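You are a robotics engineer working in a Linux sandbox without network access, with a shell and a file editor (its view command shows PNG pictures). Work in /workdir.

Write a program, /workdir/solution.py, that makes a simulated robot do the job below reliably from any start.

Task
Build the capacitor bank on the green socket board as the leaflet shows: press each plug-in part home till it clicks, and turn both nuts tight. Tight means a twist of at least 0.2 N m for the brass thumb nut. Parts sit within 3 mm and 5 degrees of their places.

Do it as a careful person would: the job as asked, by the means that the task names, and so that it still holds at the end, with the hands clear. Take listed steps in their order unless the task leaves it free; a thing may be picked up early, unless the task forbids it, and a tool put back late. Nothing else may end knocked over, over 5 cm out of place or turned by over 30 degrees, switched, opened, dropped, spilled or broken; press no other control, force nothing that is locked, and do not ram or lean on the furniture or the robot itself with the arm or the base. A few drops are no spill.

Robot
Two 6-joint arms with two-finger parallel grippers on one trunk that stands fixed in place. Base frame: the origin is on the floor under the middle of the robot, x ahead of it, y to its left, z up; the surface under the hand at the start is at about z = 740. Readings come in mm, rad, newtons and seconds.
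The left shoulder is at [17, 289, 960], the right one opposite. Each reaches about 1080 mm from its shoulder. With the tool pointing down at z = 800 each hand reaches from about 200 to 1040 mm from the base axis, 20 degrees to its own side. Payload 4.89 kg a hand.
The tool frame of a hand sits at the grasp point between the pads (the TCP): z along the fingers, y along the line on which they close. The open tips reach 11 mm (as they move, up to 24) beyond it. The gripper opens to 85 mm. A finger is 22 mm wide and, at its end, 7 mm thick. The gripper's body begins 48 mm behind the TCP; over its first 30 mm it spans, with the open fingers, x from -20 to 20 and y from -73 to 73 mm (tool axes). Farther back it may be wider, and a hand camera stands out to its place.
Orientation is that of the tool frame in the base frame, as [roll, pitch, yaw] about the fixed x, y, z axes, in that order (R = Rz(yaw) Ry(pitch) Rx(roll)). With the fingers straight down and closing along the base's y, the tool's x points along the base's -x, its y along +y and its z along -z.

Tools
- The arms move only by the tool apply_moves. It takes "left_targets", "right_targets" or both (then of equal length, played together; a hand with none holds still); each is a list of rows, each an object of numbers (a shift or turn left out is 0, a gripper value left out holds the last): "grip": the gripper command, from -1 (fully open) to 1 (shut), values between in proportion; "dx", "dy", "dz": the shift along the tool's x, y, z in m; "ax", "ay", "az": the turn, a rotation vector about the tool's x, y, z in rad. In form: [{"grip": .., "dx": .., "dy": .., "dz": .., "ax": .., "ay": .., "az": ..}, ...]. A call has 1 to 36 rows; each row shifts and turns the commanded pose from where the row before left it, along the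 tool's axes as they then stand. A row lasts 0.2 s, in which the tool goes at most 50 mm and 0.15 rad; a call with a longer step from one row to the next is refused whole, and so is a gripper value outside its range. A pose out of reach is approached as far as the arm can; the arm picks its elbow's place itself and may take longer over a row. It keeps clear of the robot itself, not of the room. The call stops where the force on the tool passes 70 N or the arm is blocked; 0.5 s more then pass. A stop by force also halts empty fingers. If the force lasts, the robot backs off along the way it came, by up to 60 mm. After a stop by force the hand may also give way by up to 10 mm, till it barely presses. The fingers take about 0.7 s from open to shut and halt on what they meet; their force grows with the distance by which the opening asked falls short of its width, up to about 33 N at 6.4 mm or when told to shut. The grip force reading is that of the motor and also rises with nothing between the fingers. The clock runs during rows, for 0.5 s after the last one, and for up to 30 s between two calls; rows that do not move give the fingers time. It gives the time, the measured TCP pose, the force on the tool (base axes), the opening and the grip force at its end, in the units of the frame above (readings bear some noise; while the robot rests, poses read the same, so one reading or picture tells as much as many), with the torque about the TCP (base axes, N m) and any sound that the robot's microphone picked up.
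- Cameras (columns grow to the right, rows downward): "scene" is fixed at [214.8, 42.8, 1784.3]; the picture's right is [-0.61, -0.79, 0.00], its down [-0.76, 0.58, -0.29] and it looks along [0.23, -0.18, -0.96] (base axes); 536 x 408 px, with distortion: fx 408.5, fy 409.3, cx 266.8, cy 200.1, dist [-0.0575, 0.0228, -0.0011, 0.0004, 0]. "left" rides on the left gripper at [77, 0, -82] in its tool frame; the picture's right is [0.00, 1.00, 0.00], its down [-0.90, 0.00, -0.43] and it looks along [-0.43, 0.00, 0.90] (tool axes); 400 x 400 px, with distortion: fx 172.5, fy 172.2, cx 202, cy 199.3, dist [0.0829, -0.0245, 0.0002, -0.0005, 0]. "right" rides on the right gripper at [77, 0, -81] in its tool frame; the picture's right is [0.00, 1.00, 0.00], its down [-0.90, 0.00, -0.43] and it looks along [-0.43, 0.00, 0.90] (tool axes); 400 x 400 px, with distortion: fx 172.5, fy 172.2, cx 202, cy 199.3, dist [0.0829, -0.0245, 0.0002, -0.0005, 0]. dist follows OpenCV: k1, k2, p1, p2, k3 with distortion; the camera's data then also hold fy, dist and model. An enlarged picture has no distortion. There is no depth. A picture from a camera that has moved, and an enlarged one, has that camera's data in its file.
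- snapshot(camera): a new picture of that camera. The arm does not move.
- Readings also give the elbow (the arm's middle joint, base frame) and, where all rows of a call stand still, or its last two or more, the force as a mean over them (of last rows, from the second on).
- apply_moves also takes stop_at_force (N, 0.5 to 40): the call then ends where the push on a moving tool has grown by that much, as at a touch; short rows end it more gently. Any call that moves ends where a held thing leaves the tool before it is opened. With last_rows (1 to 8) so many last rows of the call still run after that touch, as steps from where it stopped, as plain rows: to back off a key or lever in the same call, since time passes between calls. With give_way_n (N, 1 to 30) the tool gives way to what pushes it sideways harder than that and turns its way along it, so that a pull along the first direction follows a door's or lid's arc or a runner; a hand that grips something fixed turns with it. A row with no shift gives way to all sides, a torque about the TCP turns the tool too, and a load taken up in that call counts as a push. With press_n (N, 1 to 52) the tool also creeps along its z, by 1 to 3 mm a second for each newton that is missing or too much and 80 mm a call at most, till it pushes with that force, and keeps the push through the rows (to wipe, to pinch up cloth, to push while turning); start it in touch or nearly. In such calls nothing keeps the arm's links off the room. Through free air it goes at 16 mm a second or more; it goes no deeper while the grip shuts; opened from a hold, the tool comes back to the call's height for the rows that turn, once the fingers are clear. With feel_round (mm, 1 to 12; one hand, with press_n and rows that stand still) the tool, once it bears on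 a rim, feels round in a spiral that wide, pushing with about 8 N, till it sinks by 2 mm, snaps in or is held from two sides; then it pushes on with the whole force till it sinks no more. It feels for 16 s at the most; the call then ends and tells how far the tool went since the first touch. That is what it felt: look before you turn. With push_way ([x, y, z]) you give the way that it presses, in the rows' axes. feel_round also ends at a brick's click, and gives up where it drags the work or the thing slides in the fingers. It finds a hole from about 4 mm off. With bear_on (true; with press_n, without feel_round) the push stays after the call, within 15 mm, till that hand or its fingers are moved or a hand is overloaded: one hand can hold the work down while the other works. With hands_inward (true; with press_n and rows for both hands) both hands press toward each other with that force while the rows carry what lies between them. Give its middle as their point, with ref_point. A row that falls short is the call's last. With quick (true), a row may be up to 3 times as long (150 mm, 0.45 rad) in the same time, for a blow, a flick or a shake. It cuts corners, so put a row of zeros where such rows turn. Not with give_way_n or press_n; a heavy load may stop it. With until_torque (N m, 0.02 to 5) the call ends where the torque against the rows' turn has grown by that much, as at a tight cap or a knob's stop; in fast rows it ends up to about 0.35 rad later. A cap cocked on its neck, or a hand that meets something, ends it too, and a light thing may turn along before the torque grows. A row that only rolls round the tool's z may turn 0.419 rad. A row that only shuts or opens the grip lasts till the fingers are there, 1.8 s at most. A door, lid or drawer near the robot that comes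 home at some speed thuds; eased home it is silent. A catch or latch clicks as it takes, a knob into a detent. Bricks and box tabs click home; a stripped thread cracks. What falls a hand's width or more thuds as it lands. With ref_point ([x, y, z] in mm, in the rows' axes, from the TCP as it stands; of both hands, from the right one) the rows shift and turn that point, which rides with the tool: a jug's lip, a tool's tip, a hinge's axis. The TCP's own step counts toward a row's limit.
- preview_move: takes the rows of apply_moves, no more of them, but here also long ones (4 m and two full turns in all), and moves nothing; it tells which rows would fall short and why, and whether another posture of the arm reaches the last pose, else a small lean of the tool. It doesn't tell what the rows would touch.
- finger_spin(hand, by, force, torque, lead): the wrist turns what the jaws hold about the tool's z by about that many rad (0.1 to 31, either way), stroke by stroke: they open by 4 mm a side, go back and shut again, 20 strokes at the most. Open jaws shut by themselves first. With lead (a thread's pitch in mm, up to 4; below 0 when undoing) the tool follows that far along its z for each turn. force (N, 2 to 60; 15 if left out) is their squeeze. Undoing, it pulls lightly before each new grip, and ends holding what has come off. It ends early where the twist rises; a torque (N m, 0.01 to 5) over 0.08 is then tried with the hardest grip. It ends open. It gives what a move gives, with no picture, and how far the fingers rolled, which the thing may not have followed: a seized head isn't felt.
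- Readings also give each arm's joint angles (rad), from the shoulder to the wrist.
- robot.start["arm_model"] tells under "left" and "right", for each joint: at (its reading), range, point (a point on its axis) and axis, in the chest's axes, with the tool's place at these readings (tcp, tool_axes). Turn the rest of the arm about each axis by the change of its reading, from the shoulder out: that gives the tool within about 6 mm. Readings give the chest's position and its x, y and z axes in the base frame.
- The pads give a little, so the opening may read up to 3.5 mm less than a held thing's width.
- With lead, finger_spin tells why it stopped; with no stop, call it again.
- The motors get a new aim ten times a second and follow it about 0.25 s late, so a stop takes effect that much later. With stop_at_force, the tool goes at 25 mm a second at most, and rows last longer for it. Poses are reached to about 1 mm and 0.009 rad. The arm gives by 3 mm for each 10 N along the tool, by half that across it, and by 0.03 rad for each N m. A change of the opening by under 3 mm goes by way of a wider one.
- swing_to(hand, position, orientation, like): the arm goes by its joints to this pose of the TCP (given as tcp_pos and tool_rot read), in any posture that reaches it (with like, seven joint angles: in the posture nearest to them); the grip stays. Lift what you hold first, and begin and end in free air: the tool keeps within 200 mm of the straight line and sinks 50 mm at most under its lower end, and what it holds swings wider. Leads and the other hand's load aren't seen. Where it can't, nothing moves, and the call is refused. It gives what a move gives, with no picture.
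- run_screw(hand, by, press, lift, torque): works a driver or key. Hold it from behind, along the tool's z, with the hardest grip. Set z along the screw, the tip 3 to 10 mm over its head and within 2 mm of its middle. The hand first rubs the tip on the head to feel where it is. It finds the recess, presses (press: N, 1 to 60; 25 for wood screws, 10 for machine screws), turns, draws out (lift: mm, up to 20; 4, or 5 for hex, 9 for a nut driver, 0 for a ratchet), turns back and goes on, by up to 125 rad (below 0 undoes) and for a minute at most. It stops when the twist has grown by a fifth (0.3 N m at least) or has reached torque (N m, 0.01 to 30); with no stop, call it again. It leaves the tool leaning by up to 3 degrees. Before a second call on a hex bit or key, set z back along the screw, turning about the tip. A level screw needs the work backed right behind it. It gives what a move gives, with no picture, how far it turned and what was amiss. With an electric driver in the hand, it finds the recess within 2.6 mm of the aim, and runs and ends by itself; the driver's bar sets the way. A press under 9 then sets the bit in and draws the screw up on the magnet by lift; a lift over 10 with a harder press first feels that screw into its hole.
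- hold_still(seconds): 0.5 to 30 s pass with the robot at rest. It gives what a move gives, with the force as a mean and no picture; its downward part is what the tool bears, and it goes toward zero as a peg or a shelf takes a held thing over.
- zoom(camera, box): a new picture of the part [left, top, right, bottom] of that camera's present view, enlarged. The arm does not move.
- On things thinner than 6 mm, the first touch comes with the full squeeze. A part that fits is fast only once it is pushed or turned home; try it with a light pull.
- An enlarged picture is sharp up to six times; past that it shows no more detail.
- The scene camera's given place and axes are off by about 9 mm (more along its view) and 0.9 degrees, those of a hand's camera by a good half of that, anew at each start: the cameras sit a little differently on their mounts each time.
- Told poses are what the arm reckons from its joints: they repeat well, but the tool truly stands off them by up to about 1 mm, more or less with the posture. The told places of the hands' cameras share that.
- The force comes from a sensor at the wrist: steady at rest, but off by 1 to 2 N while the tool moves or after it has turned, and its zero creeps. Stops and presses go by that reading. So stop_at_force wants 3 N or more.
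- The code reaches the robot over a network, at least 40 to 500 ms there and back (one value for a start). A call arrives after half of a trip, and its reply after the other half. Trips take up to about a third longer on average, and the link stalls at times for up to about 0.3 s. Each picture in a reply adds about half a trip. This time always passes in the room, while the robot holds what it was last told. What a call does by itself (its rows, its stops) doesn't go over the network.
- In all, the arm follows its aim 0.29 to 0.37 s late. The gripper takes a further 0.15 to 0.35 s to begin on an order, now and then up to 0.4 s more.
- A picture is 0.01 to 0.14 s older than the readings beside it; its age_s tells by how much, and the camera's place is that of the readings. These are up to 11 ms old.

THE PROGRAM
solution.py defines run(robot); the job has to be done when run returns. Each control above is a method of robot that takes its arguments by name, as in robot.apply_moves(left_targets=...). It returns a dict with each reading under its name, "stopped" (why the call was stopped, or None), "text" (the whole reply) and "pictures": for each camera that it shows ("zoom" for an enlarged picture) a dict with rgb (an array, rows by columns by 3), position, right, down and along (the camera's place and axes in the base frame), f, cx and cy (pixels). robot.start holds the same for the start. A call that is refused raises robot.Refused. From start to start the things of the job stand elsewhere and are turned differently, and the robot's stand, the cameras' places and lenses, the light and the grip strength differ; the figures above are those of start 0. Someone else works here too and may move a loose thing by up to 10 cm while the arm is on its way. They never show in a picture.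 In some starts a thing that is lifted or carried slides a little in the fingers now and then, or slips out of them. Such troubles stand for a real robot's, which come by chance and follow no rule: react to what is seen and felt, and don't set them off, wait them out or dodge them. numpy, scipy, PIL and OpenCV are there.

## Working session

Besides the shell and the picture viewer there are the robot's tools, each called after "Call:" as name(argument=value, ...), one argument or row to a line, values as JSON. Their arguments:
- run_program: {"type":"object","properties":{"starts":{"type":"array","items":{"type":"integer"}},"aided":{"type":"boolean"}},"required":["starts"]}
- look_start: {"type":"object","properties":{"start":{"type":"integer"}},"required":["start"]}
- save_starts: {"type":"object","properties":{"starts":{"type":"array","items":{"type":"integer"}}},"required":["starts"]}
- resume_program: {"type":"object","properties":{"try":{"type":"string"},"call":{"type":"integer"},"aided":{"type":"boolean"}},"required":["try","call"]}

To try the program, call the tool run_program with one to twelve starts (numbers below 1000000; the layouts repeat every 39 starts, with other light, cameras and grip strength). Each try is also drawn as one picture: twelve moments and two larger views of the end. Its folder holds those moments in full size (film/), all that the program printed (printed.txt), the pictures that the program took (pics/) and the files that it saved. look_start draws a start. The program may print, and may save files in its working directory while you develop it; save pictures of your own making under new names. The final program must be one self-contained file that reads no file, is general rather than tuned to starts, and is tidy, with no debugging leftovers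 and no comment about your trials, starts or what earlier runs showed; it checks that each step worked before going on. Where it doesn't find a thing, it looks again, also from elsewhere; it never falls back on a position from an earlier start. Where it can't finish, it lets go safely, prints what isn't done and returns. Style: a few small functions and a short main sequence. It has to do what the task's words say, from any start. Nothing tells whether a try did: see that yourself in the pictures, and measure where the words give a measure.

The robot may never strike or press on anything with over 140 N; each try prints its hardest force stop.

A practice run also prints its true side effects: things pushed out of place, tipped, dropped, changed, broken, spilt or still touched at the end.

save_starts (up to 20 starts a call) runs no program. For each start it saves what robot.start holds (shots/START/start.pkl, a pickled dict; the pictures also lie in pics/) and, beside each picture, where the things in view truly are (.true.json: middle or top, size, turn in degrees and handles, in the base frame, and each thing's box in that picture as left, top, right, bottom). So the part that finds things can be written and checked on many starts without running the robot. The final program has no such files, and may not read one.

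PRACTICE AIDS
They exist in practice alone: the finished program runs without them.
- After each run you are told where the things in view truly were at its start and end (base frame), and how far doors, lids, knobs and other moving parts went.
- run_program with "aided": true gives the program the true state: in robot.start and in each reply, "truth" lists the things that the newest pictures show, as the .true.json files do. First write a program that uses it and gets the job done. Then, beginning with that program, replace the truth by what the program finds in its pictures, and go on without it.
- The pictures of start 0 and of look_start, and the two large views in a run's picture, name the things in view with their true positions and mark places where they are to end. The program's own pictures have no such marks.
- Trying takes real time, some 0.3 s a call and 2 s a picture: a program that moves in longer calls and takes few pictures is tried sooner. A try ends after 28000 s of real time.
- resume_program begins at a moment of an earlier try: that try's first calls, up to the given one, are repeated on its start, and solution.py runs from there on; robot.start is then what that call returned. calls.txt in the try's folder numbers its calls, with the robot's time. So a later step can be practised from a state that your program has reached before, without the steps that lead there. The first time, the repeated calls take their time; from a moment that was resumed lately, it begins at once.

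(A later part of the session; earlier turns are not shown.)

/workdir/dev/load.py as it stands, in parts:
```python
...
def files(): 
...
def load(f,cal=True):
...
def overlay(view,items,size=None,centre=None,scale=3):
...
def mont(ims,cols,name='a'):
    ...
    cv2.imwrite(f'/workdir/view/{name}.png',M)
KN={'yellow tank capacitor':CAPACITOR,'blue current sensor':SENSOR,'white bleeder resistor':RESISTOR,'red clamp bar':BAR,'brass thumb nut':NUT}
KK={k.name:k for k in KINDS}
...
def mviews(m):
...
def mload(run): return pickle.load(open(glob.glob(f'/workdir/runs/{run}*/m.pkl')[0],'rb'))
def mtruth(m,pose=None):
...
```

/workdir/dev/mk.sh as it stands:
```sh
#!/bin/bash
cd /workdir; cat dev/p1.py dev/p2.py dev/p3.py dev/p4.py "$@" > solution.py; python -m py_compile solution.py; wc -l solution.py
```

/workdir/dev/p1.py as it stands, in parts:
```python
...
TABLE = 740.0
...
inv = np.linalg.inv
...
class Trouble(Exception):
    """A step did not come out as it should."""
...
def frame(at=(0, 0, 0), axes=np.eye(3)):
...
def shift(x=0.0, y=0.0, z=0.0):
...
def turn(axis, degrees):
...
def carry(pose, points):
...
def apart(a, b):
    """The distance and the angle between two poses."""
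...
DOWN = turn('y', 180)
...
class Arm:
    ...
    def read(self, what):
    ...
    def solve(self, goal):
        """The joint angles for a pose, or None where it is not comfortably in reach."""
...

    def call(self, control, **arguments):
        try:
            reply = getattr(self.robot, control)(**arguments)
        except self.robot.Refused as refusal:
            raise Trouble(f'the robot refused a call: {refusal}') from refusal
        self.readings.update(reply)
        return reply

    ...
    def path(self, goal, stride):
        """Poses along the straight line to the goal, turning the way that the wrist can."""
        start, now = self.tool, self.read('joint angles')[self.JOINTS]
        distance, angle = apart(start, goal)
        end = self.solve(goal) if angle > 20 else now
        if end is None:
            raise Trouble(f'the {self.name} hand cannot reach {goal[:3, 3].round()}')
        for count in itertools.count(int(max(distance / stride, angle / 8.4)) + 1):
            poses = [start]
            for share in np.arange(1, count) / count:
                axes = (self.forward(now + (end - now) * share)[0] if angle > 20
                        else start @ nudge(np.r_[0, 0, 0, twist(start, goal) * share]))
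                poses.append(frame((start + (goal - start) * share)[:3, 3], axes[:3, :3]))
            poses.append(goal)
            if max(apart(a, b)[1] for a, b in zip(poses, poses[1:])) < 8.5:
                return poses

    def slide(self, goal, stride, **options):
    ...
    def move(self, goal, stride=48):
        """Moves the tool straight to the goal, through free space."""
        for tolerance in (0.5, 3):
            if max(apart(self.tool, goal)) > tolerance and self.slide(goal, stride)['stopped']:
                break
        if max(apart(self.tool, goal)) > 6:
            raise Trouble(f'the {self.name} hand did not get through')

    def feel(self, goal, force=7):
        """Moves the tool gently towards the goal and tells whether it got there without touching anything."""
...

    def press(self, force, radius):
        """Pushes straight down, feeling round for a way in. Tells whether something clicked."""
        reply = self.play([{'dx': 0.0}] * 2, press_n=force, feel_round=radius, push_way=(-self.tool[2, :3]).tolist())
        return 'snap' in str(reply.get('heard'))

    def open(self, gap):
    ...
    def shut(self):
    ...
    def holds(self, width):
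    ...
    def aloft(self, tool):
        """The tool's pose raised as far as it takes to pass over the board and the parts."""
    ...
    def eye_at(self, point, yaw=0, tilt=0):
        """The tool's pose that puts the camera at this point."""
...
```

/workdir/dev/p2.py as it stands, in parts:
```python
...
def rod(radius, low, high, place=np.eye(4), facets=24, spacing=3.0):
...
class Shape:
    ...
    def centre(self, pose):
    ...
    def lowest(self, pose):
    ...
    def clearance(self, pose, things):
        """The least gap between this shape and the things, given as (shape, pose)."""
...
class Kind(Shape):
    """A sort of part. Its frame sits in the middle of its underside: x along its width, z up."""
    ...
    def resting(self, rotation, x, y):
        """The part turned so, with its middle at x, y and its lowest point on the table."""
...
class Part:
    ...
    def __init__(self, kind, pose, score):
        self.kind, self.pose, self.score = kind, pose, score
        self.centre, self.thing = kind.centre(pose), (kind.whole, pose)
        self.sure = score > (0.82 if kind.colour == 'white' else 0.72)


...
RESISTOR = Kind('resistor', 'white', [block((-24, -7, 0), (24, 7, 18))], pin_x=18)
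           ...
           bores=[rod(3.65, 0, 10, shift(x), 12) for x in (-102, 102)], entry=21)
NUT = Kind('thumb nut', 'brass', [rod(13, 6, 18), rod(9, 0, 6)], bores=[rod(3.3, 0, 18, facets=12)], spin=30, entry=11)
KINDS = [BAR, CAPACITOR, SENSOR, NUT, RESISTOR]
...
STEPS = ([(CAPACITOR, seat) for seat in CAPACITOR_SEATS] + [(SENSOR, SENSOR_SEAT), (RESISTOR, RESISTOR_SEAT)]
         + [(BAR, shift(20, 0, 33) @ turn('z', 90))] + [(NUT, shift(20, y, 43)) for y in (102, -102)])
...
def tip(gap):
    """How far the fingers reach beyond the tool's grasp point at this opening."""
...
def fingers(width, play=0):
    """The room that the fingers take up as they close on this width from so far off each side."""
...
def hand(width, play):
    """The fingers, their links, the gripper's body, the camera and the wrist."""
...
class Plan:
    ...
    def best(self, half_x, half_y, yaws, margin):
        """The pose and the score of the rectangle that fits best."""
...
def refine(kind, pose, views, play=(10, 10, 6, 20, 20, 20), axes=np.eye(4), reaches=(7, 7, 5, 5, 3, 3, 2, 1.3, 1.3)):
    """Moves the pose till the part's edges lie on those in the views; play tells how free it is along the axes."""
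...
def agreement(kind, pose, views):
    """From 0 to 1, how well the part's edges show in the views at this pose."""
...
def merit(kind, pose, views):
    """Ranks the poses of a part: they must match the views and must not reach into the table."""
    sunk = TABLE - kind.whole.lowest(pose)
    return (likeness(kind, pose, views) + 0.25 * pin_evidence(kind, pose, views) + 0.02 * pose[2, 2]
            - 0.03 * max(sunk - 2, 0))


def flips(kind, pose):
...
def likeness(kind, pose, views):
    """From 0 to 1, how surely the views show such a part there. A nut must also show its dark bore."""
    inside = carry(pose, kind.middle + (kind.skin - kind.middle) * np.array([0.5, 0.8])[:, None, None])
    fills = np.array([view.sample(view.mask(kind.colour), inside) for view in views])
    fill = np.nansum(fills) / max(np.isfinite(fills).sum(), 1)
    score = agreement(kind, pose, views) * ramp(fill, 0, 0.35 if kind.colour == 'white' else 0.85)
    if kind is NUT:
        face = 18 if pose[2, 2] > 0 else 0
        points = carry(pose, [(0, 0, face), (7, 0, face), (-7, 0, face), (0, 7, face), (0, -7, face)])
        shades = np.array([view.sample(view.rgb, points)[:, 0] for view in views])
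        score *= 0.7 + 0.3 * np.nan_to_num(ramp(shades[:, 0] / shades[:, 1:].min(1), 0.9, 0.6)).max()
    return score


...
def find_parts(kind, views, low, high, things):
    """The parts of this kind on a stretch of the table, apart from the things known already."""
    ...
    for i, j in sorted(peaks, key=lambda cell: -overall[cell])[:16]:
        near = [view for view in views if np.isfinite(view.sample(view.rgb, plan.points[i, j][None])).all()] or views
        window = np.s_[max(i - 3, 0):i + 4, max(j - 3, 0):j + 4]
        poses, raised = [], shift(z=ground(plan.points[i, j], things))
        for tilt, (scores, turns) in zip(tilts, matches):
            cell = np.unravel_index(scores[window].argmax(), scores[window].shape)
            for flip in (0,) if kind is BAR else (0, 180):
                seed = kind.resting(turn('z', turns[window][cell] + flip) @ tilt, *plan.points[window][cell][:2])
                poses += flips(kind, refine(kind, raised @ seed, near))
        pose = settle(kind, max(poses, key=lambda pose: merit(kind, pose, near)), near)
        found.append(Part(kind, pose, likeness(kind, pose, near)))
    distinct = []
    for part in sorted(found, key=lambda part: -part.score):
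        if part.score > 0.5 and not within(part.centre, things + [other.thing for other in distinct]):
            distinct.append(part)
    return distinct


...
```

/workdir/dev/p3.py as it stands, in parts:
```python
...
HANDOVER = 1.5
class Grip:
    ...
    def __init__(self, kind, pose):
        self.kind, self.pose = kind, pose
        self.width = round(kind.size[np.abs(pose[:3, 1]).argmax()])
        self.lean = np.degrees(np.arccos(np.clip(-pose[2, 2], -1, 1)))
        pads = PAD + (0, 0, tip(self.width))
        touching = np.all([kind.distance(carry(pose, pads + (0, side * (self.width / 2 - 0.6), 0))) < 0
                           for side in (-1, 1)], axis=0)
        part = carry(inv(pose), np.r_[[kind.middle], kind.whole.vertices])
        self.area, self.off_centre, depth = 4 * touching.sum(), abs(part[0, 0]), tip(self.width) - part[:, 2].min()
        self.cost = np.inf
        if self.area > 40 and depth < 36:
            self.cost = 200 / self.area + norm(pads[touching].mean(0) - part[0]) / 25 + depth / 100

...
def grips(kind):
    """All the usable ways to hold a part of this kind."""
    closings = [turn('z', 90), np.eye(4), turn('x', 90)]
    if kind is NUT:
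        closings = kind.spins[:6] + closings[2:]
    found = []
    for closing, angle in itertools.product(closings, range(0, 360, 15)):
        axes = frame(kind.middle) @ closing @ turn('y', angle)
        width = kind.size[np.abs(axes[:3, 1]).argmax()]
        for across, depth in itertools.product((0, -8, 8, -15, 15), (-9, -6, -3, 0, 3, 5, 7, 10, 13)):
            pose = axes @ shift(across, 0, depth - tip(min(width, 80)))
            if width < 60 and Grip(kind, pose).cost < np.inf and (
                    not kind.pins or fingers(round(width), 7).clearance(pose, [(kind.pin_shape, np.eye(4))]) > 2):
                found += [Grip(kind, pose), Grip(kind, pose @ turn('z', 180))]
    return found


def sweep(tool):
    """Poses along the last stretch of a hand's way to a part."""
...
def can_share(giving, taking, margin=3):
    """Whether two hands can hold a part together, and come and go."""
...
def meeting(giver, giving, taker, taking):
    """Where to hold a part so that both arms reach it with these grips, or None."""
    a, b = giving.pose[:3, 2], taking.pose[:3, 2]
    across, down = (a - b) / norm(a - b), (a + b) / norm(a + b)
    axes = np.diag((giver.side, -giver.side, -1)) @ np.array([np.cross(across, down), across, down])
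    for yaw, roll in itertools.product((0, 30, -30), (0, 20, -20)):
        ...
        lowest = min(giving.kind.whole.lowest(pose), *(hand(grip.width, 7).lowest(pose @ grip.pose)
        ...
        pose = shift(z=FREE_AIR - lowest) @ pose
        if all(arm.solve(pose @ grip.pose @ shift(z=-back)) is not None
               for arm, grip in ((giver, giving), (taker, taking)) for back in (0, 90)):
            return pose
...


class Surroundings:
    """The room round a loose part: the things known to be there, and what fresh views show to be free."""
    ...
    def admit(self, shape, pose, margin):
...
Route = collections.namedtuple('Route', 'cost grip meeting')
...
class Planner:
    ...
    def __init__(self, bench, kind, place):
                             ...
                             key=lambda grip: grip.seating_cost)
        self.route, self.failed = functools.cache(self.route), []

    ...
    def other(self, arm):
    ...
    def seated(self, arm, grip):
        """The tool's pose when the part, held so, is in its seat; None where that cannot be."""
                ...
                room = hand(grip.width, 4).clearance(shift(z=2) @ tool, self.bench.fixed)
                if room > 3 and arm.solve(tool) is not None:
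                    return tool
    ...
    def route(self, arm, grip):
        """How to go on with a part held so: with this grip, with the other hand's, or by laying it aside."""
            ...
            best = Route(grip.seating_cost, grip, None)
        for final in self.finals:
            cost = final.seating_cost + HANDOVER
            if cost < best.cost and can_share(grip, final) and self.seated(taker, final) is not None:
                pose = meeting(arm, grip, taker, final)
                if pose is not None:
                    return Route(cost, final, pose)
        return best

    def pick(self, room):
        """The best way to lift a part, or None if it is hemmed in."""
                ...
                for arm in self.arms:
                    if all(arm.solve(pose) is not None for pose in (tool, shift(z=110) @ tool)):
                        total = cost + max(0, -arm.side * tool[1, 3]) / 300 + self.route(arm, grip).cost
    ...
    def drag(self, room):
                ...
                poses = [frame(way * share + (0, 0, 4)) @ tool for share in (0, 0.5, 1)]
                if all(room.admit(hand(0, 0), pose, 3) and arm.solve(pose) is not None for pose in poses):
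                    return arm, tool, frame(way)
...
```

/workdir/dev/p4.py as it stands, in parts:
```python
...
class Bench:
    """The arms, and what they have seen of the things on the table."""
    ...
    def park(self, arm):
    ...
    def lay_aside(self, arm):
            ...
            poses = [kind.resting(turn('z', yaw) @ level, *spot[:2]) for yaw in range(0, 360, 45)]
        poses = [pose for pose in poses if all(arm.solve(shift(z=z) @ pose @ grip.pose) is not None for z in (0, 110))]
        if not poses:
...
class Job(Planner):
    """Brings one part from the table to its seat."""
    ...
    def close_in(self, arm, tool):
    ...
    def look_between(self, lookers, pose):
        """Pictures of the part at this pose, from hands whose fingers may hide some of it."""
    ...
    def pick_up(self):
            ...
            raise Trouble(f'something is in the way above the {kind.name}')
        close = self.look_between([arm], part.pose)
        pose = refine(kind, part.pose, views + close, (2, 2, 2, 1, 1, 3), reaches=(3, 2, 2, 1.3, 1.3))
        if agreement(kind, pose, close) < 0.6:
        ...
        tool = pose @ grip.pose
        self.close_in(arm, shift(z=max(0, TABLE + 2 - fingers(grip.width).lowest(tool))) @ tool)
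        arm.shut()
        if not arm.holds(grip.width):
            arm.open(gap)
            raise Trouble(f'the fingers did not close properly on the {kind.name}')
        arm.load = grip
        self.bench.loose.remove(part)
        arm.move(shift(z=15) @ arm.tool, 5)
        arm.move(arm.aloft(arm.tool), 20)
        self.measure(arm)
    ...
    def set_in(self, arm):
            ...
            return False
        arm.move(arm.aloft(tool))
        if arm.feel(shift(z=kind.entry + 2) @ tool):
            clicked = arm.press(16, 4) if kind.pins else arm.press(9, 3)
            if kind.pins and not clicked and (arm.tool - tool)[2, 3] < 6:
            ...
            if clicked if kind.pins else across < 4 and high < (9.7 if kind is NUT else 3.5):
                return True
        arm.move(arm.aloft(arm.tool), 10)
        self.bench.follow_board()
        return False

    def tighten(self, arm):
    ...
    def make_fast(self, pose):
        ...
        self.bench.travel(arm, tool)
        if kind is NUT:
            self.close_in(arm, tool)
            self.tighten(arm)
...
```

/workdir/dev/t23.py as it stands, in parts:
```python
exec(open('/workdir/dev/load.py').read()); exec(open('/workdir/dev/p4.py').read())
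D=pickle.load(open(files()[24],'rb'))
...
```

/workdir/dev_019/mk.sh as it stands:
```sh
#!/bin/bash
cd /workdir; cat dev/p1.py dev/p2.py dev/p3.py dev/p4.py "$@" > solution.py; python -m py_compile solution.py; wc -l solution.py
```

```bash
cd /workdir; cat > dev/t24.py <<'E'
exec(open('/workdir/dev/load.py').read())
M=mload('020_start40'); ims=[]
for t in (1304,1449,1456,1467,1592,1644,1688,1922,1972,2016,2064,2130):
    m=min([m for m in M if m['tag']=='inspect'],key=lambda m:abs(m['t']-t)); tr=mtruth(m)
    for v in mviews(m):
        im=overlay(v,[(NUT,m['pose'])] if 0 else [],size=70,centre=NUT.centre(m['pose']),scale=2)
        ims.append(cv2.putText(im,'%d %s'%(t,tr and tr.get('tilt')),(3,14),0,.45,(0,0,255),1))
mont(ims,8)
pickle.dump([m for m in M if m['kind']=='thumb nut' or m['tag']=='survey'],open('/workdir/dev/nut40.pkl','wb'))
E
python dev/t24.py
```

```text
(no output)
```

View /workdir/view/a.png

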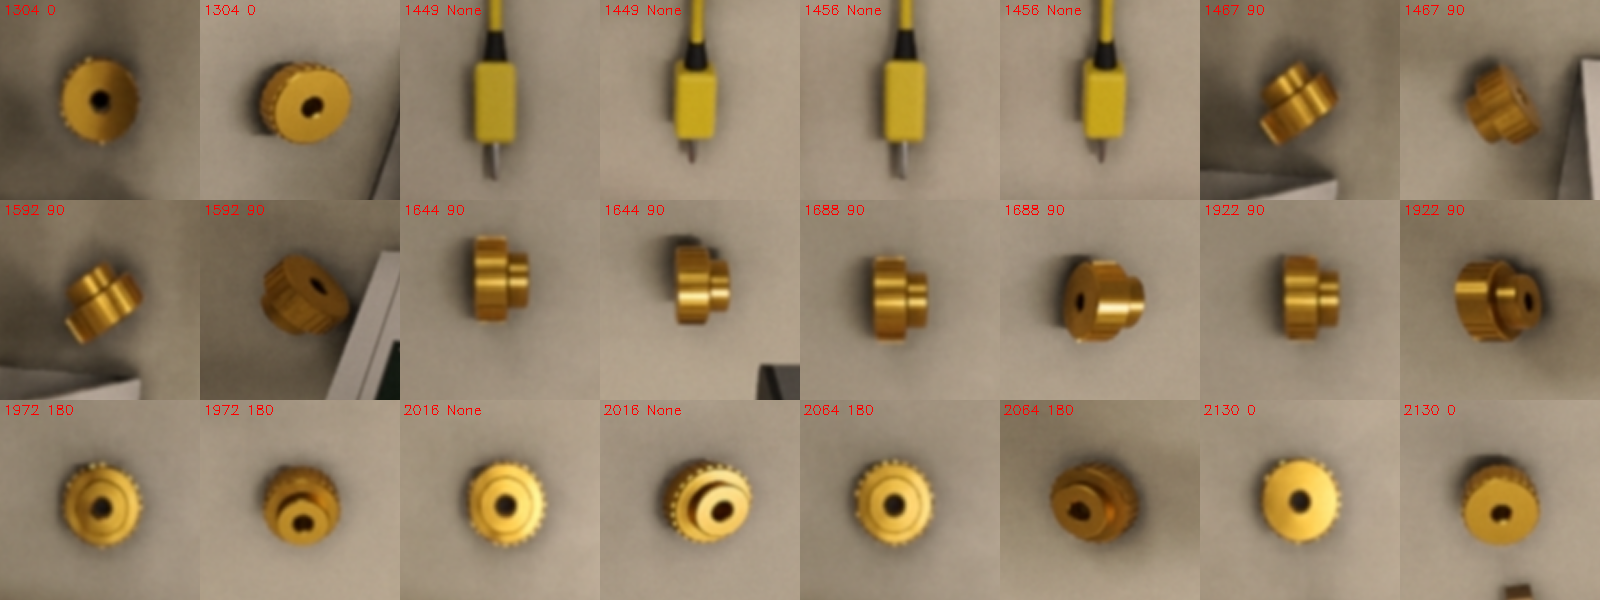

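```bash
cd /workdir; cat > dev/t25.py <<'E'
exec(open('/workdir/dev/load.py').read())
M=pickle.load(open('/workdir/dev/nut40.pkl','rb'))
for R,c,r in ((13,6,9),(13,8,9),(13.5,7.5,8.5),(13.3,8,8.5)):
  NUT = Kind('thumb nut', 'brass', [rod(R, c, 18), rod(r, 0, c)], bores=[rod(3.3, 0, 18, facets=12)], spin=30, entry=11)
  print(R,c,r)
  for t in (1304,1449,1467,1592,1644,1688,1922,1972,2016,2064,2130):
    m=min([m for m in M if m['tag']=='inspect'],key=lambda m:abs(m['t']-t)); tr=mtruth(m); V=mviews(m)
    c0=tr['centre'] if tr else NUT.centre(m['pose']); out=[]
    for tilt in (0,90,180):
        fits=[refine(NUT,NUT.resting(turn('z',yaw)@turn('x',tilt),c0[0]+1,c0[1]-1),V) for yaw in (range(0,360,45) if tilt==90 else (0,))]
        p=max(fits,key=lambda p:agreement(NUT,p,V))
        out.append('%3d ag%.2f lk%.2f tilt%3.0f low%5.1f'%(tilt,agreement(NUT,p,V),likeness(NUT,p,V),np.degrees(np.arccos(p[2,2].clip(-1,1))),NUT.lowest(p)-TABLE))
    print(t,tr and tr.get('tilt'),' | '.join(out))
E
python dev/t25.py
```

```text
13 6 9
1304 0   0 ag1.00 lk1.00 tilt  2 low  0.2 |  90 ag0.84 lk0.59 tilt 58 low -1.2 | 180 ag0.73 lk0.51 tilt153 low -0.2
1449 None   0 ag0.48 lk0.25 tilt  9 low -2.4 |  90 ag0.76 lk0.53 tilt 86 low -2.6 | 180 ag0.50 lk0.35 tilt171 low -1.4
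1467 90   0 ag0.74 lk0.52 tilt  7 low -6.0 |  90 ag0.97 lk0.68 tilt 90 low -0.6 | 180 ag0.68 lk0.48 tilt164 low  0.3
1592 90   0 ag0.77 lk0.54 tilt  9 low -0.1 |  90 ag0.97 lk0.97 tilt 88 low  0.2 | 180 ag0.73 lk0.51 tilt174 low  3.6
1644 90   0 ag0.63 lk0.44 tilt 16 low -4.4 |  90 ag0.98 lk0.68 tilt 91 low -0.2 | 180 ag0.75 lk0.52 tilt172 low  1.2
1688 90   0 ag0.82 lk0.58 tilt  6 low -0.2 |  90 ag0.97 lk0.68 tilt 91 low  0.5 | 180 ag0.75 lk0.52 tilt175 low  2.9
1922 90   0 ag0.81 lk0.56 tilt  4 low -0.9 |  90 ag0.97 lk0.68 tilt 90 low -0.1 | 180 ag0.75 lk0.52 tilt165 low  1.2
1972 180   0 ag0.98 lk0.98 tilt 12 low -4.2 |  90 ag0.91 lk0.70 tilt 64 low -5.3 | 180 ag0.91 lk0.63 tilt159 low -5.3
2016 None   0 ag0.99 lk0.99 tilt 14 low -4.5 |  90 ag0.92 lk0.92 tilt 76 low -6.1 | 180 ag0.93 lk0.93 tilt177 low -0.9
2064 180   0 ag0.95 lk0.95 tilt  9 low -5.0 |  90 ag0.89 lk0.62 tilt 70 low -4.6 | 180 ag0.94 lk0.94 tilt178 low -0.3
2130 0   0 ag1.00 lk1.00 tilt  1 low  0.9 |  90 ag0.83 lk0.58 tilt 60 low -0.4 | 180 ag0.73 lk0.73 tilt173 low  5.1
13 8 9
1304 0   0 ag0.99 lk0.99 tilt  3 low -0.5 |  90 ag0.81 lk0.57 tilt 58 low -0.2 | 180 ag0.70 lk0.49 tilt154 low  0.7
1449 None   0 ag0.45 lk0.23 tilt  6 low -2.2 |  90 ag0.65 lk0.46 tilt 82 low -0.4 | 180 ag0.50 lk0.35 tilt170 low -1.2
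1467 90   0 ag0.76 lk0.53 tilt  7 low -5.8 |  90 ag0.95 lk0.67 tilt 90 low -0.5 | 180 ag0.70 lk0.49 tilt165 low  0.9
1592 90   0 ag0.78 lk0.55 tilt 16 low -1.4 |  90 ag0.97 lk0.97 tilt 88 low -0.0 | 180 ag0.73 lk0.51 tilt175 low  3.7
1644 90   0 ag0.65 lk0.45 tilt 16 low -4.2 |  90 ag0.99 lk0.69 tilt 91 low  0.0 | 180 ag0.77 lk0.54 tilt171 low  1.4
1688 90   0 ag0.84 lk0.59 tilt  5 low -0.1 |  90 ag0.97 lk0.97 tilt 90 low  0.7 | 180 ag0.75 lk0.53 tilt176 low  3.9
1922 90   0 ag0.81 lk0.68 tilt  5 low -1.4 |  90 ag0.96 lk0.67 tilt 87 low -0.3 | 180 ag0.73 lk0.51 tilt170 low  3.6
1972 180   0 ag0.97 lk0.97 tilt 13 low -3.9 |  90 ag0.89 lk0.89 tilt 76 low -2.3 | 180 ag0.92 lk0.92 tilt178 low  0.4
2016 None   0 ag0.95 lk0.95 tilt 16 low -3.7 |  90 ag0.86 lk0.83 tilt 77 low -5.0 | 180 ag0.93 lk0.93 tilt178 low -0.4
2064 180   0 ag0.95 lk0.95 tilt 11 low -5.0 |  90 ag0.87 lk0.61 tilt 65 low -3.2 | 180 ag0.93 lk0.93 tilt177 low  0.1
2130 0   0 ag1.00 lk1.00 tilt  3 low  0.4 |  90 ag0.80 lk0.56 tilt 62 low  0.8 | 180 ag0.73 lk0.51 tilt158 low  2.1
13.5 7.5 8.5
1304 0   0 ag0.99 lk0.99 tilt  4 low -1.1 |  90 ag0.84 lk0.59 tilt 59 low -0.9 | 180 ag0.74 lk0.52 tilt154 low  0.1
1449 None   0 ag0.42 lk0.20 tilt  9 low -2.3 |  90 ag0.70 lk0.49 tilt 88 low -1.9 | 180 ag0.49 lk0.33 tilt163 low -1.7
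1467 90   0 ag0.72 lk0.50 tilt  8 low -7.7 |  90 ag0.96 lk0.67 tilt 90 low -1.2 | 180 ag0.68 lk0.48 tilt165 low  0.8
1592 90   0 ag0.73 lk0.51 tilt 12 low -0.7 |  90 ag0.98 lk0.98 tilt 90 low -0.5 | 180 ag0.70 lk0.49 tilt176 low  4.0
1644 90   0 ag0.62 lk0.44 tilt 17 low -4.3 |  90 ag0.99 lk0.69 tilt 91 low -0.8 | 180 ag0.73 lk0.51 tilt170 low  1.6
1688 90   0 ag0.81 lk0.56 tilt  5 low -0.8 |  90 ag0.97 lk0.68 tilt 91 low -0.0 | 180 ag0.73 lk0.51 tilt176 low  2.5
1922 90   0 ag0.76 lk0.71 tilt  8 low -3.1 |  90 ag0.97 lk0.68 tilt 88 low -1.5 | 180 ag0.71 lk0.50 tilt170 low  2.9
1972 180   0 ag0.97 lk0.97 tilt 15 low -4.8 |  90 ag0.89 lk0.62 tilt116 low -7.5 | 180 ag0.86 lk0.86 tilt171 low -1.8
2016 None   0 ag0.95 lk0.95 tilt 14 low -5.9 |  90 ag0.90 lk0.63 tilt100 low -7.7 | 180 ag0.96 lk0.96 tilt180 low -0.2
2064 180   0 ag0.94 lk0.94 tilt 10 low -6.2 |  90 ag0.87 lk0.61 tilt 68 low -4.4 | 180 ag0.93 lk0.93 tilt179 low -0.3
2130 0   0 ag1.00 lk1.00 tilt  2 low  0.3 |  90 ag0.85 lk0.59 tilt 61 low -0.3 | 180 ag0.76 lk0.53 tilt160 low  2.2
13.3 8 8.5
1304 0   0 ag0.99 lk0.99 tilt  5 low -0.8 |  90 ag0.82 lk0.57 tilt 59 low -0.0 | 180 ag0.71 lk0.50 tilt154 low  0.5
1449 None   0 ag0.45 lk0.24 tilt  6 low -2.0 |  90 ag0.65 lk0.46 tilt 91 low -2.2 | 180 ag0.47 lk0.33 tilt173 low  0.8
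1467 90   0 ag0.73 lk0.51 tilt  8 low -7.4 |  90 ag0.96 lk0.67 tilt 90 low -0.8 | 180 ag0.67 lk0.47 tilt165 low  0.8
1592 90   0 ag0.77 lk0.54 tilt 15 low -1.1 |  90 ag0.98 lk0.98 tilt 89 low -0.4 | 180 ag0.72 lk0.50 tilt176 low  4.5
1644 90   0 ag0.62 lk0.43 tilt 18 low -3.7 |  90 ag0.99 lk0.69 tilt 91 low -0.2 | 180 ag0.75 lk0.52 tilt171 low  1.0
1688 90   0 ag0.82 lk0.57 tilt  4 low -0.4 |  90 ag0.97 lk0.68 tilt 91 low  0.0 | 180 ag0.72 lk0.51 tilt177 low  3.5
1922 90   0 ag0.82 lk0.65 tilt  6 low -2.4 |  90 ag0.95 lk0.66 tilt 87 low -0.9 | 180 ag0.72 lk0.50 tilt171 low  3.4
1972 180   0 ag0.96 lk0.96 tilt 15 low -4.3 |  90 ag0.88 lk0.71 tilt 69 low -2.7 | 180 ag0.80 lk0.80 tilt167 low -3.0
2016 None   0 ag0.98 lk0.98 tilt 17 low -3.8 |  90 ag0.88 lk0.62 tilt100 low -7.2 | 180 ag0.95 lk0.95 tilt179 low  0.0
2064 180   0 ag0.93 lk0.93 tilt  9 low -6.0 |  90 ag0.86 lk0.66 tilt 68 low -3.8 | 180 ag0.94 lk0.94 tilt178 low -0.2
2130 0   0 ag0.99 lk0.99 tilt  4 low  0.0 |  90 ag0.85 lk0.59 tilt 61 low  0.3 | 180 ag0.73 lk0.51 tilt157 low  2.1
```

```bash
cd /workdir; cat > dev/weigh.py <<'E'

def run(robot):
    tr=robot.start['truth']; tr=tr['things'] if isinstance(tr,dict) else tr
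    b=Bench(robot); arm=b.arms[0]
    b.park(b.arms[1]); arm.move(arm.eye_at((640,0,1100)))
    tr=arm.call('zoom',camera='left',box=[0,0,400,400])['truth']; tr=tr['things'] if isinstance(tr,dict) else tr
    c=[t for t in tr if 'board' in t['name']][0]['centre']; print(c)
    def F(tag):
        a=arm.read('force'); arm.call('hold_still',seconds=0.5); print(tag,a,arm.read('force'),arm.read('moment'),arm.gap)
    tool=frame((c[0]+20,c[1]+102,762+15))@DOWN@shift(z=-tip(14))
    arm.open(30); arm.move(shift(z=80)@tool); F('above'); arm.feel(tool); F('down'); 
    for k in range(2):
        arm.move(shift(z=10)@arm.tool,4); F('free up'); arm.move(tool,4); F('free down')
    arm.shut(); F('shut')
    for k in range(3): arm.move(shift(z=5)@arm.tool,4); F('up')
    arm.move(tool,4); F('back'); arm.open(30); F('open'); arm.move(shift(z=80)@tool)
E
dev/mk.sh dev/weigh.py
```

```text
1436 solution.py
```

Call:
run_program(
  starts=[53,40],
  aided=true,
)

```text
start 53: the program ran to its end; ended at 45 s after 31 calls; force stops 0; side effects: none; picture: runs/021_start53/film.png
truly, at the start (base frame, mm): red clamp bar middle [538.0, -58.0, 755.0], turned -93.0 degrees; yellow tank capacitor middle [375.0, 55.0, 750.0], turned -112.0 degrees; yellow tank capacitor middle [590.0, 159.0, 767.0], turned -92.0 degrees; yellow tank capacitor middle [456.0, 108.0, 750.0], turned -158.0 degrees; yellow tank capacitor middle [754.0, -48.0, 750.0], turned -88.0 degrees; yellow tank capacitor middle [634.0, 144.0, 755.0], turned -2.0 degrees; yellow tank capacitor middle [671.0, 224.0, 750.0], turned -12.0 degrees; blue current sensor middle [615.0, -422.0, 748.0], turned -180.0 degrees; white bleeder resistor middle [539.0, -230.0, 753.0], turned -68.0 degrees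; brass thumb nut middle [594.0, -246.0, 749.0], turned -52.0 degrees; brass thumb nut middle [767.0, -176.0, 749.0], turned -27.0 degrees; antistatic pad middle [702.0, -296.0, 747.0], turned -90.0 degrees; socket board middle [650.0, -70.0, 778.0], turned -90.0 degrees; bar rest middle [538.0, -58.0, 745.0], turned -93.0 degrees; yellow patch plug middle [690.0, -481.0, 747.0], turned -90.0 degrees; antistatic pad middle [591.0, 159.0, 747.0], turned -91.0 degrees
truly, at the end (base frame, mm): red clamp bar middle [538.0, -58.0, 755.0], turned -93.0 degrees; yellow tank capacitor middle [375.0, 55.0, 750.0], turned -112.0 degrees; yellow tank capacitor middle [590.0, 159.0, 767.0], turned -92.0 degrees; yellow tank capacitor middle [456.0, 108.0, 750.0], turned -158.0 degrees; yellow tank capacitor middle [754.0, -48.0, 750.0], turned -88.0 degrees; yellow tank capacitor middle [634.0, 144.0, 755.0], turned -2.0 degrees; yellow tank capacitor middle [671.0, 224.0, 750.0], turned -12.0 degrees; blue current sensor middle [615.0, -422.0, 748.0], turned -180.0 degrees; white bleeder resistor middle [539.0, -230.0, 753.0], turned -68.0 degrees; brass thumb nut middle [594.0, -246.0, 749.0], turned -52.0 degrees; brass thumb nut middle [767.0, -176.0, 749.0], turned -27.0 degrees; socket board middle [651.0, -69.0, 778.0], turned -90.0 degrees; antistatic pad middle [712.0, 154.0, 747.0], turned -97.0 degrees; antistatic pad middle [591.0, 159.0, 747.0], turned -91.0 degrees; bar rest middle [538.0, -58.0, 745.0], turned -93.0 degrees; leaflet middle [917.0, -44.0, 873.0], turned -94.0 degrees
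[650.0, -70.0, 778.0]
above [-0.1 -0.4 -0.4] [ 0.   0.1 -0.3] [ 0.    0.01 -0.01] 30
down [0.1 0.4 0.2] [-0.1  0.   0.6] [ 0.   -0.02  0.  ] 30
free up [ 0.   0.  -0.2] [-0.1 -0.2  0.2] [ 0.03 -0.02 -0.02] 30
free down [0.1 0.1 0.9] [0.1 0.1 0.4] [-0.03  0.04 -0.01] 30
free up [0.2 0.  0. ] [-0.1 -0.1 -0.3] [ 0.03  0.   -0.01] 30
free down [-0.2  0.2  0.7] [-0.1  0.2  0.4] [-0.03 -0.01 -0.01] 30
shut [-0.1 -1.2  0.7] [-0.4 -1.1  1.4] [0.04 0.05 0.09] 14
up [ -0.8  -3.2 -11. ] [ -0.7  -2.6 -10.8] [0.4  0.06 0.01] 14
up [  0.8   2.8 -11.1] [  0.7   2.4 -11.3] [ 0.85 -0.07  0.02] 14
up [  0.1  -0.5 -12.3] [ -0.5  -1.3 -12.9] [ 0.82 -0.04 -0.05] 15
back [ 1.9  3.  -8.9] [ 0.5  3.3 -8.5] [ 0.37  0.06 -0.04] 14
open [-0.2  0.2  0.1] [-0.1  0.2  0. ] [-0.04 -0.01 -0.01] 30

start 40: the program ran to its end; ended at 54 s after 30 calls; force stops 0; side effects: none; picture: runs/021_start40/film.png
truly, at the start (base frame, mm): red clamp bar middle [483.0, -78.0, 755.0], turned -81.0 degrees; yellow tank capacitor middle [363.0, 156.0, 750.0], turned 124.0 degrees; yellow tank capacitor middle [440.0, 64.0, 750.0], turned -93.0 degrees; yellow tank capacitor middle [354.0, 87.0, 750.0], turned -23.0 degrees; yellow tank capacitor middle [317.0, 199.0, 750.0], turned -72.0 degrees; yellow tank capacitor middle [732.0, 296.0, 750.0], turned -46.0 degrees; yellow tank capacitor middle [707.0, 142.0, 750.0], turned 165.0 degrees; blue current sensor middle [704.0, 13.0, 748.0], turned -177.0 degrees; white bleeder resistor middle [567.0, -260.0, 753.0], turned 141.0 degrees; brass thumb nut middle [782.0, -192.0, 749.0], turned -72.0 degrees; brass thumb nut middle [762.0, -259.0, 749.0], turned 77.0 degrees; antistatic pad middle [545.0, 208.0, 747.0], turned -90.0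 degrees; antistatic pad middle [648.0, 210.0, 747.0], turned -94.0 degrees; small parts carton middle [825.0, -308.0, 785.0], turned -90.0 degrees; small parts carton middle [825.0, -392.0, 785.0], turned -88.0 degrees; antistatic pad middle [652.0, -246.0, 747.0], turned -90.0 degrees
truly, at the end (base frame, mm): red clamp bar middle [483.0, -78.0, 755.0], turned -81.0 degrees; yellow tank capacitor middle [363.0, 156.0, 750.0], turned 124.0 degrees; yellow tank capacitor middle [440.0, 64.0, 750.0], turned -93.0 degrees; yellow tank capacitor middle [354.0, 87.0, 750.0], turned -23.0 degrees; yellow tank capacitor middle [317.0, 199.0, 750.0], turned -72.0 degrees; yellow tank capacitor middle [732.0, 296.0, 750.0], turned -46.0 degrees; yellow tank capacitor middle [707.0, 142.0, 750.0], turned 165.0 degrees; blue current sensor middle [704.0, 13.0, 748.0], turned -177.0 degrees; white bleeder resistor middle [567.0, -260.0, 753.0], turned 141.0 degrees; brass thumb nut middle [782.0, -192.0, 749.0], turned -72.0 degrees; brass thumb nut middle [762.0, -259.0, 749.0], turned 77.0 degrees; socket board middle [601.0, -19.0, 778.0], turned -90.0 degrees; antistatic pad middle [648.0, 210.0, 747.0], turned -94.0 degrees; antistatic pad middle [545.0, 208.0, 747.0], turned -90.0 degrees; leaflet middle [863.0, 56.0, 873.0], turned -93.0 degrees; bar rest middle [483.0, -77.0, 745.0], turned -81.0 degrees
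[600.0, -20.0, 778.0]
above [ 0.4 -0.4  0.4] [ 0.5 -0.2  0.2] [0.05 0.06 0.01] 30
down [-0.4  0.   0.4] [0.  0.  0.2] [0.   0.02 0.01] 30
free up [-0.7  0.2 -0.4] [-0.6  0.3 -0.2] [-0.03 -0.08 -0.01] 30
free down [-0.4  0.   0.3] [-0.1  0.3  0.5] [-0.03 -0.01  0.02] 30
free up [-0.6  0.  -0.3] [-0.6  0.1 -0.5] [-0.01 -0.08  0.  ] 30
free down [-0.7  0.3  0.2] [-0.5  0.3  0. ] [-0.04 -0.06  0.02] 30
shut [-0.3  1.1  0.1] [-0.2  1.  -0.1] [-0.04 -0.17 -0.03] 14
up [ -1.   -2.  -10.9] [ -0.9  -2.4 -10.8] [ 0.27 -0.03 -0.01] 14
up [ -0.7  -2.3 -12.1] [ -1.1  -2.6 -12.2] [ 0.56 -0.02  0.03] 14
up [ -0.8  -2.3 -12.6] [ -1.   -2.4 -12.5] [ 0.61 -0.01  0.  ] 15
back [ 0.9  4.8 -7.5] [ 0.9  4.3 -8.3] [ 0.31 -0.05  0.11] 14
open [-0.1  0.  -0.1] [-0.1  0.3  0. ] [-0.05 -0.01  0.02] 30
```

```bash
cd /workdir; cat > dev/ed.py <<'E'
def sub(f,a,b):
    f='/workdir/dev/'+f+'.py'; s=open(f).read(); assert s.count(a)==1,(f,a,s.count(a)); open(f,'w').write(s.replace(a,b))
E
python - <<'E'
exec(open('/workdir/dev/ed.py').read())
sub('p1',"""    def call(self, control""","""    def reaches(self, *poses):
        \"\"\"Whether the arm can go from each of these neighbouring poses to the next without unwinding its wrist.\"\"\"
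        joints = [self.solve(pose) for pose in poses]
        return all(angles is not None for angles in joints) and np.abs(np.diff(joints, axis=0)).max(initial=0) < 1.5

    def call(self, control""")
sub('p1',"""        end = self.solve(goal) if angle > 20 else now
        if end is None:
            raise Trouble(f'the {self.name} hand cannot reach {goal[:3, 3].round()}')
""","""        end = self.solve(goal)
        if end is None and angle > 20:
            raise Trouble(f'the {self.name} hand cannot reach {goal[:3, 3].round()}')
        by_joints = angle > 20 or end is not None and abs(end[5] - now[5]) > np.pi
""")
sub('p1',"(end - now) * share)[0] if angle > 20","(end - now) * share)[0] if by_joints")
sub('p1',"""        for tolerance in (0.5, 3):
            if max(apart(self.tool, goal)) > tolerance and self.slide(goal, stride)['stopped']:
                break
        if max(apart(self.tool, goal)) > 6:
            raise Trouble(f'the {self.name} hand did not get through')
""","""        stopped = None
        for tolerance in (0.5, 3):
            if not stopped and max(apart(self.tool, goal)) > tolerance:
                stopped = self.slide(goal, stride)['stopped']
        if max(apart(self.tool, goal)) > 6:
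            raise Trouble(f'the {self.name} hand did not get through ({stopped or "it fell short"})')
""")
sub('p1',"""    def press(self""","""    def lift(self, idle):
        \"\"\"Pulls lightly, and tells whether the part comes free; idle is the force in free air. Leaves a fast one.\"\"\"
        self.slide(shift(z=10) @ self.tool, 4)
        free = (idle - self.read('force'))[2] < 4
        if not free:
            self.slide(shift(z=-10) @ self.tool, 4)
        return free

    def press(self""")
sub('p2',"score > (0.82 if kind.colour == 'white' else 0.72)","score > (0.82 if kind in (RESISTOR, NUT) else 0.72)")
sub('p2',"[rod(13, 6, 18), rod(9, 0, 6)], bores=[rod(3.3, 0, 18, facets=12)], spin=30","[rod(13, 8, 18), rod(9, 0, 8)], bores=[rod(3.3, 0, 18, facets=12)], spin=15")
sub('p2',"- 0.03 * max(sunk - 2, 0))","- 0.05 * max(sunk - 1.5, 0))")
sub('p2',"A nut must also show its dark bore.","A flat nut must show its dark bore.")
sub('p2',"    if kind is NUT:\n        face","    if kind is NUT and abs(pose[2, 2]) > 0.3:\n        face")
sub('p3',"kind.spins[:6] + closings[2:]","kind.spins[:12] + closings[2:]")
sub('p3',"""        for across, depth in itertools.product((0, -8, 8, -15, 15), (-9, -6, -3, 0, 3, 5, 7, 10, 13)):""","""        for across, depth in itertools.product(sideways, (-9, -6, -3, 0, 3, 5, 7, 10, 13)):""")
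sub('p3',"""    closings = [turn('z', 90), np.eye(4), turn('x', 90)]
    if kind is NUT:
        closings = kind.spins[:12] + closings[2:]
""","""    closings, sideways = [turn('z', 90), np.eye(4), turn('x', 90)], (0, -8, 8, -15, 15)
    if kind is NUT:
        closings, sideways = kind.spins[:12] + closings[2:], (0,)
""")
sub('p3',"""        if all(arm.solve(pose @ grip.pose @ shift(z=-back)) is not None
               for arm, grip in ((giver, giving), (taker, taking)) for back in (0, 90)):""","""        if all(arm.reaches(*(pose @ grip.pose @ shift(z=-back) for back in (0, 45, 90)))
               for arm, grip in ((giver, giving), (taker, taking))):""")
sub('p3',"if room > 3 and arm.solve(tool) is not None:","if room > 3 and arm.reaches(tool, shift(z=80) @ tool):")
sub('p3',"if all(arm.solve(pose) is not None for pose in (tool, shift(z=110) @ tool)):","if arm.reaches(sweep(tool)[-1], tool, shift(z=110) @ tool):")
sub('p3',"if all(room.admit(hand(0, 0), pose, 3) and arm.solve(pose) is not None for pose in poses):","if all(room.admit(hand(0, 0), pose, 3) for pose in poses) and arm.reaches(*poses):")
sub('p4',"poses = [pose for pose in poses if all(arm.solve(shift(z=z) @ pose @ grip.pose) is not None for z in (0, 110))]","poses = [pose for pose in poses if arm.reaches(pose @ grip.pose, shift(z=110) @ pose @ grip.pose)]")
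sub('p3',"""        self.route, self.failed =""","""        self.relays = sorted((grip for grip in grips(kind) if kind is NUT and grip.width < 20),
                             key=lambda grip: grip.cost)   # a nut is turned over by way of a grip on its faces
        self.route, self.failed =""")
sub('p3',"""        for final in self.finals:
            cost = final.seating_cost + HANDOVER
            if cost < best.cost and can_share(grip, final) and self.seated(taker, final) is not None:
                pose = meeting(arm, grip, taker, final)
                if pose is not None:
                    return Route(cost, final, pose)
""","""        for taking in self.finals + self.relays:
            relay = taking.seating_cost == np.inf
            cost = HANDOVER + (self.finals[0].seating_cost + 1.5 * HANDOVER if relay else taking.seating_cost)
            if cost < best.cost and can_share(grip, taking) and (relay or self.seated(taker, taking) is not None):
                pose = meeting(arm, grip, taker, taking)
                if pose is not None:
                    return Route(cost, taking, pose)
""")
sub('p4',"""        self.close_in(arm, shift(z=max(0, TABLE + 2 - fingers(grip.width).lowest(tool))) @ tool)
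        arm.shut()
        if not arm.holds(grip.width):
            arm.open(gap)
            raise Trouble(f'the fingers did not close properly on the {kind.name}')
        arm.load = grip
        self.bench.loose.remove(part)
        arm.move(shift(z=15) @ arm.tool, 5)
""","""        self.close_in(arm, shift(z=max(0, TABLE + 2 - fingers(grip.width).lowest(tool))) @ tool)
        arm.shut()
        if not arm.holds(grip.width) or not arm.lift(idle):
            arm.open(gap)
            raise Trouble(f'the fingers did not get hold of a loose {kind.name}')
        arm.load = grip
        self.bench.loose.remove(part)
""")
sub('p4',"""        close = self.look_between([arm], part.pose)
""","""        close, idle = self.look_between([arm], part.pose), arm.read('force')
""")
sub('p4',"""        arm.move(arm.aloft(tool))
        if arm.feel(""","""        arm.move(arm.aloft(tool))
        idle = arm.read('force')
        if arm.feel(""")
sub('p4',"""                return True
        arm.move(arm.aloft(arm.tool), 10)
""","""                return True
        if not arm.lift(idle):
            return True
        arm.move(arm.aloft(arm.tool), 10)
""")
E
cat > dev/t26.py <<'E'
exec(open('/workdir/dev/load.py').read()); exec(open('/workdir/dev/p4.py').read())
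D=pickle.load(open(files()[24],'rb'))
class R: start=D['start']
b=Bench(R); b.board=shift(600,-20,762); b.leaflet=shift(765,60,740)@turn('z',-3); b.built=STEPS[:9]
def desc(g):
    m=carry(inv(g.pose),g.kind.middle); return 'w%d lean%.0f u%.1f d%.1f a%d'%(g.width,g.lean,m[0],tip(g.width)-m[2],g.area)
t=time.time(); print(len(grips(NUT)),time.time()-t)
def show(job,room):
    t=time.time(); pk=job.pick(room)
    if pk is None: print('  none',time.time()-t); return
    arm,g=pk.arm,pk.grip; s='%s %s tilt %.0f play %s'%(arm.name[0],desc(g),np.degrees(np.arccos(-(pk.part.pose@g.pose)[2,2].clip(-1,1))),pk.play)
    for k in range(3):
        r=job.route(arm,g)
        if r.grip is None: s+=' -> aside'; break
        if r.meeting is None: s+=' -> seat'; break
        arm,g=job.other(arm),r.grip; s+=' -> '+desc(g)
    print('  ',s,'%.0fs'%(time.time()-t),flush=True)
M=pickle.load(open('/workdir/dev/nut40.pkl','rb'))
for t in (1304,1449,1456,1467,1592,1644,1688,1922,1972,2016,2064,2130):
    m=min([m for m in M if m['tag']=='inspect'],key=lambda m:abs(m['t']-t)); tr=mtruth(m); V=mviews(m); c=NUT.centre(m['pose'])
    P=find_parts(NUT,V,c[:2]-40,c[:2]+40,b.fixed)
    print(t,tr and tr.get('tilt'),[(round(float(p.score),2),round(np.degrees(np.arccos(p.pose[2,2].clip(-1,1)))),(p.centre-tr['centre']).round(1) if tr else None) for p in P])
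    if P and P[0].sure: show(Job(b,NUT,STEPS[9][1]),Surroundings(P[0],b.fixed,V))
E
python dev/t26.py
```

```text
2856 0.6940736770629883
1304 0 [(0.99, 0, array([-0., -0.,  0.]))]
   r w26 lean15 u0.0 d0.0 a52 tilt 15 play 7 -> aside 1s
1449 None [(0.52, 90, None)]
1456 None [(0.62, 90, None)]
1467 90 [(0.96, 90, array([ 0.4,  0.2, -0.5]))]
   r w18 lean90 u-0.0 d0.0 a84 tilt 30 play 3.5 -> aside 0s
1592 90 [(0.98, 90, array([-0. , -0.3, -0. ]))]
   r w18 lean90 u-0.0 d0.0 a84 tilt 30 play 5 -> aside 0s
1644 90 [(0.98, 90, array([-0.5, -0.1,  0.4]))]
   r w18 lean90 u0.0 d7.0 a228 tilt 0 play 7 -> aside 4s
1688 90 [(0.98, 90, array([-0.5, -0.2,  0.8]))]
   r w18 lean90 u0.0 d7.0 a228 tilt 0 play 7 -> aside 1s
1922 90 [(0.96, 90, array([-0.7, -0.5,  0. ]))]
   r w18 lean90 u0.0 d7.0 a228 tilt 0 play 7 -> aside 1s
1972 180 [(0.96, 0, array([-1.5, -0.3, -4.2]))]
  none 0.006629228591918945
2016 None [(0.93, 0, None)]
  none 0.006693840026855469
2064 180 [(0.93, 180, array([-0. , -0. ,  0.7]))]
  none 0.005208015441894531
2130 0 [(0.99, 0, array([-0.6,  0.5,  1. ]))]
   r w26 lean0 u0.0 d3.0 a60 tilt 0 play 7 -> seat 0s
```

```bash
cd /workdir; python - <<'E'
exec(open('/workdir/dev/ed.py').read())
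sub('p3',"(self.width / 2 - 0.6)","(self.width / 2 - 1.2)")
sub('p3',"""    closings, sideways = [turn('z', 90), np.eye(4), turn('x', 90)], (0, -8, 8, -15, 15)
    if kind is NUT:
        closings, sideways = kind.spins[:12] + closings[2:], (0,)
""","""    closings = [turn('z', 90), np.eye(4), turn('x', 90)]
    places = list(itertools.product((0, -8, 8, -15, 15), (-9, -6, -3, 0, 3, 5, 7, 10, 13)))
    if kind is NUT:
        closings, places = kind.spins[:12] + closings[2:], [(0, depth) for depth in (-3, 0, 3, 5, 6.5)]
""")
sub('p3',"for across, depth in itertools.product(sideways, (-9, -6, -3, 0, 3, 5, 7, 10, 13)):","for across, depth in places:")
sub('p2',"""                poses += flips(kind, refine(kind, raised @ seed, near))
""","""                poses += flips(kind, refine(kind, raised @ seed, near))
            if kind is NUT:
                poses.append(refine(kind, raised @ seed, near, (10, 10, 0.3, 0.3, 0.3, 20)))
""")
E
cat > dev/t27.py <<'E'
exec(open('/workdir/dev/load.py').read()); exec(open('/workdir/dev/p4.py').read())
def desc(g):
    m=carry(inv(g.pose),g.kind.middle); return 'w%d lean%.0f u%.1f d%.1f a%d c%.1f'%(g.width,g.lean,m[0],tip(g.width)-m[2],g.area,g.cost)
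G=grips(NUT)
face=[g for g in G if g.width<20 and abs(g.pose[0,2])>0.999]
for lean in (0,180):
  for f in face[:10:2]:
    for t in [g for g in G if g.width>20 and abs(g.lean-lean)<1 and abs(g.pose[1,1])>0.999 and g.pose[1,1]>0]:
        out=[min(model(f.width, pl).clearance(one, [(model(t.width, pl), other)]) for one,other in [(f.pose, pose) for pose in sweep(t.pose)] + [(sweep(f.pose)[1], t.pose)]) for model in (fingers,hand) for pl in (5,)]
        print(desc(f),'|',desc(t),np.round(out,1))
E
python dev/t27.py
```

```text
w18 lean90 u-0.0 d-3.0 a48 c4.5 | w26 lean0 u0.0 d-0.0 a60 c3.6 [2. 2.]
w18 lean90 u-0.0 d-3.0 a48 c4.5 | w26 lean0 u0.0 d3.0 a100 c2.3 [2. 2.]
w18 lean90 u-0.0 d-3.0 a48 c4.5 | w26 lean0 u0.0 d5.0 a100 c2.3 [2. 2.]
w18 lean90 u-0.0 d-3.0 a48 c4.5 | w26 lean0 u0.0 d6.5 a100 c2.3 [2.  1.5]
w18 lean90 u0.0 d0.0 a84 c2.7 | w26 lean0 u0.0 d-0.0 a60 c3.6 [2. 2.]
w18 lean90 u0.0 d0.0 a84 c2.7 | w26 lean0 u0.0 d3.0 a100 c2.3 [2. 2.]
w18 lean90 u0.0 d0.0 a84 c2.7 | w26 lean0 u0.0 d5.0 a100 c2.3 [2. 2.]
w18 lean90 u0.0 d0.0 a84 c2.7 | w26 lean0 u0.0 d6.5 a100 c2.3 [2.  1.5]
w18 lean90 u0.0 d3.0 a156 c1.6 | w26 lean0 u0.0 d-0.0 a60 c3.6 [2. 2.]
w18 lean90 u0.0 d3.0 a156 c1.6 | w26 lean0 u0.0 d3.0 a100 c2.3 [2. 2.]
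w18 lean90 u0.0 d3.0 a156 c1.6 | w26 lean0 u0.0 d5.0 a100 c2.3 [2. 2.]
w18 lean90 u0.0 d3.0 a156 c1.6 | w26 lean0 u0.0 d6.5 a100 c2.3 [2.  1.5]
w18 lean90 u0.0 d5.0 a192 c1.3 | w26 lean0 u0.0 d-0.0 a60 c3.6 [2. 2.]
w18 lean90 u0.0 d5.0 a192 c1.3 | w26 lean0 u0.0 d3.0 a100 c2.3 [2. 2.]
w18 lean90 u0.0 d5.0 a192 c1.3 | w26 lean0 u0.0 d5.0 a100 c2.3 [2. 2.]
w18 lean90 u0.0 d5.0 a192 c1.3 | w26 lean0 u0.0 d6.5 a100 c2.3 [2.  1.5]
w18 lean90 u-0.0 d6.5 a212 c1.2 | w26 lean0 u0.0 d-0.0 a60 c3.6 [2. 2.]
w18 lean90 u-0.0 d6.5 a212 c1.2 | w26 lean0 u0.0 d3.0 a100 c2.3 [2. 2.]
w18 lean90 u-0.0 d6.5 a212 c1.2 | w26 lean0 u0.0 d5.0 a100 c2.3 [2. 2.]
w18 lean90 u-0.0 d6.5 a212 c1.2 | w26 lean0 u0.0 d6.5 a100 c2.3 [2.  1.5]
w18 lean90 u-0.0 d-3.0 a48 c4.5 | w26 lean180 u0.0 d6.5 a60 c3.5 [2.  1.5]
w18 lean90 u0.0 d0.0 a84 c2.7 | w26 lean180 u0.0 d6.5 a60 c3.5 [2.  1.5]
w18 lean90 u0.0 d3.0 a156 c1.6 | w26 lean180 u0.0 d6.5 a60 c3.5 [2.  1.5]
w18 lean90 u0.0 d5.0 a192 c1.3 | w26 lean180 u0.0 d6.5 a60 c3.5 [2.  1.5]
w18 lean90 u-0.0 d6.5 a212 c1.2 | w26 lean180 u0.0 d6.5 a60 c3.5 [2.  1.5]
```

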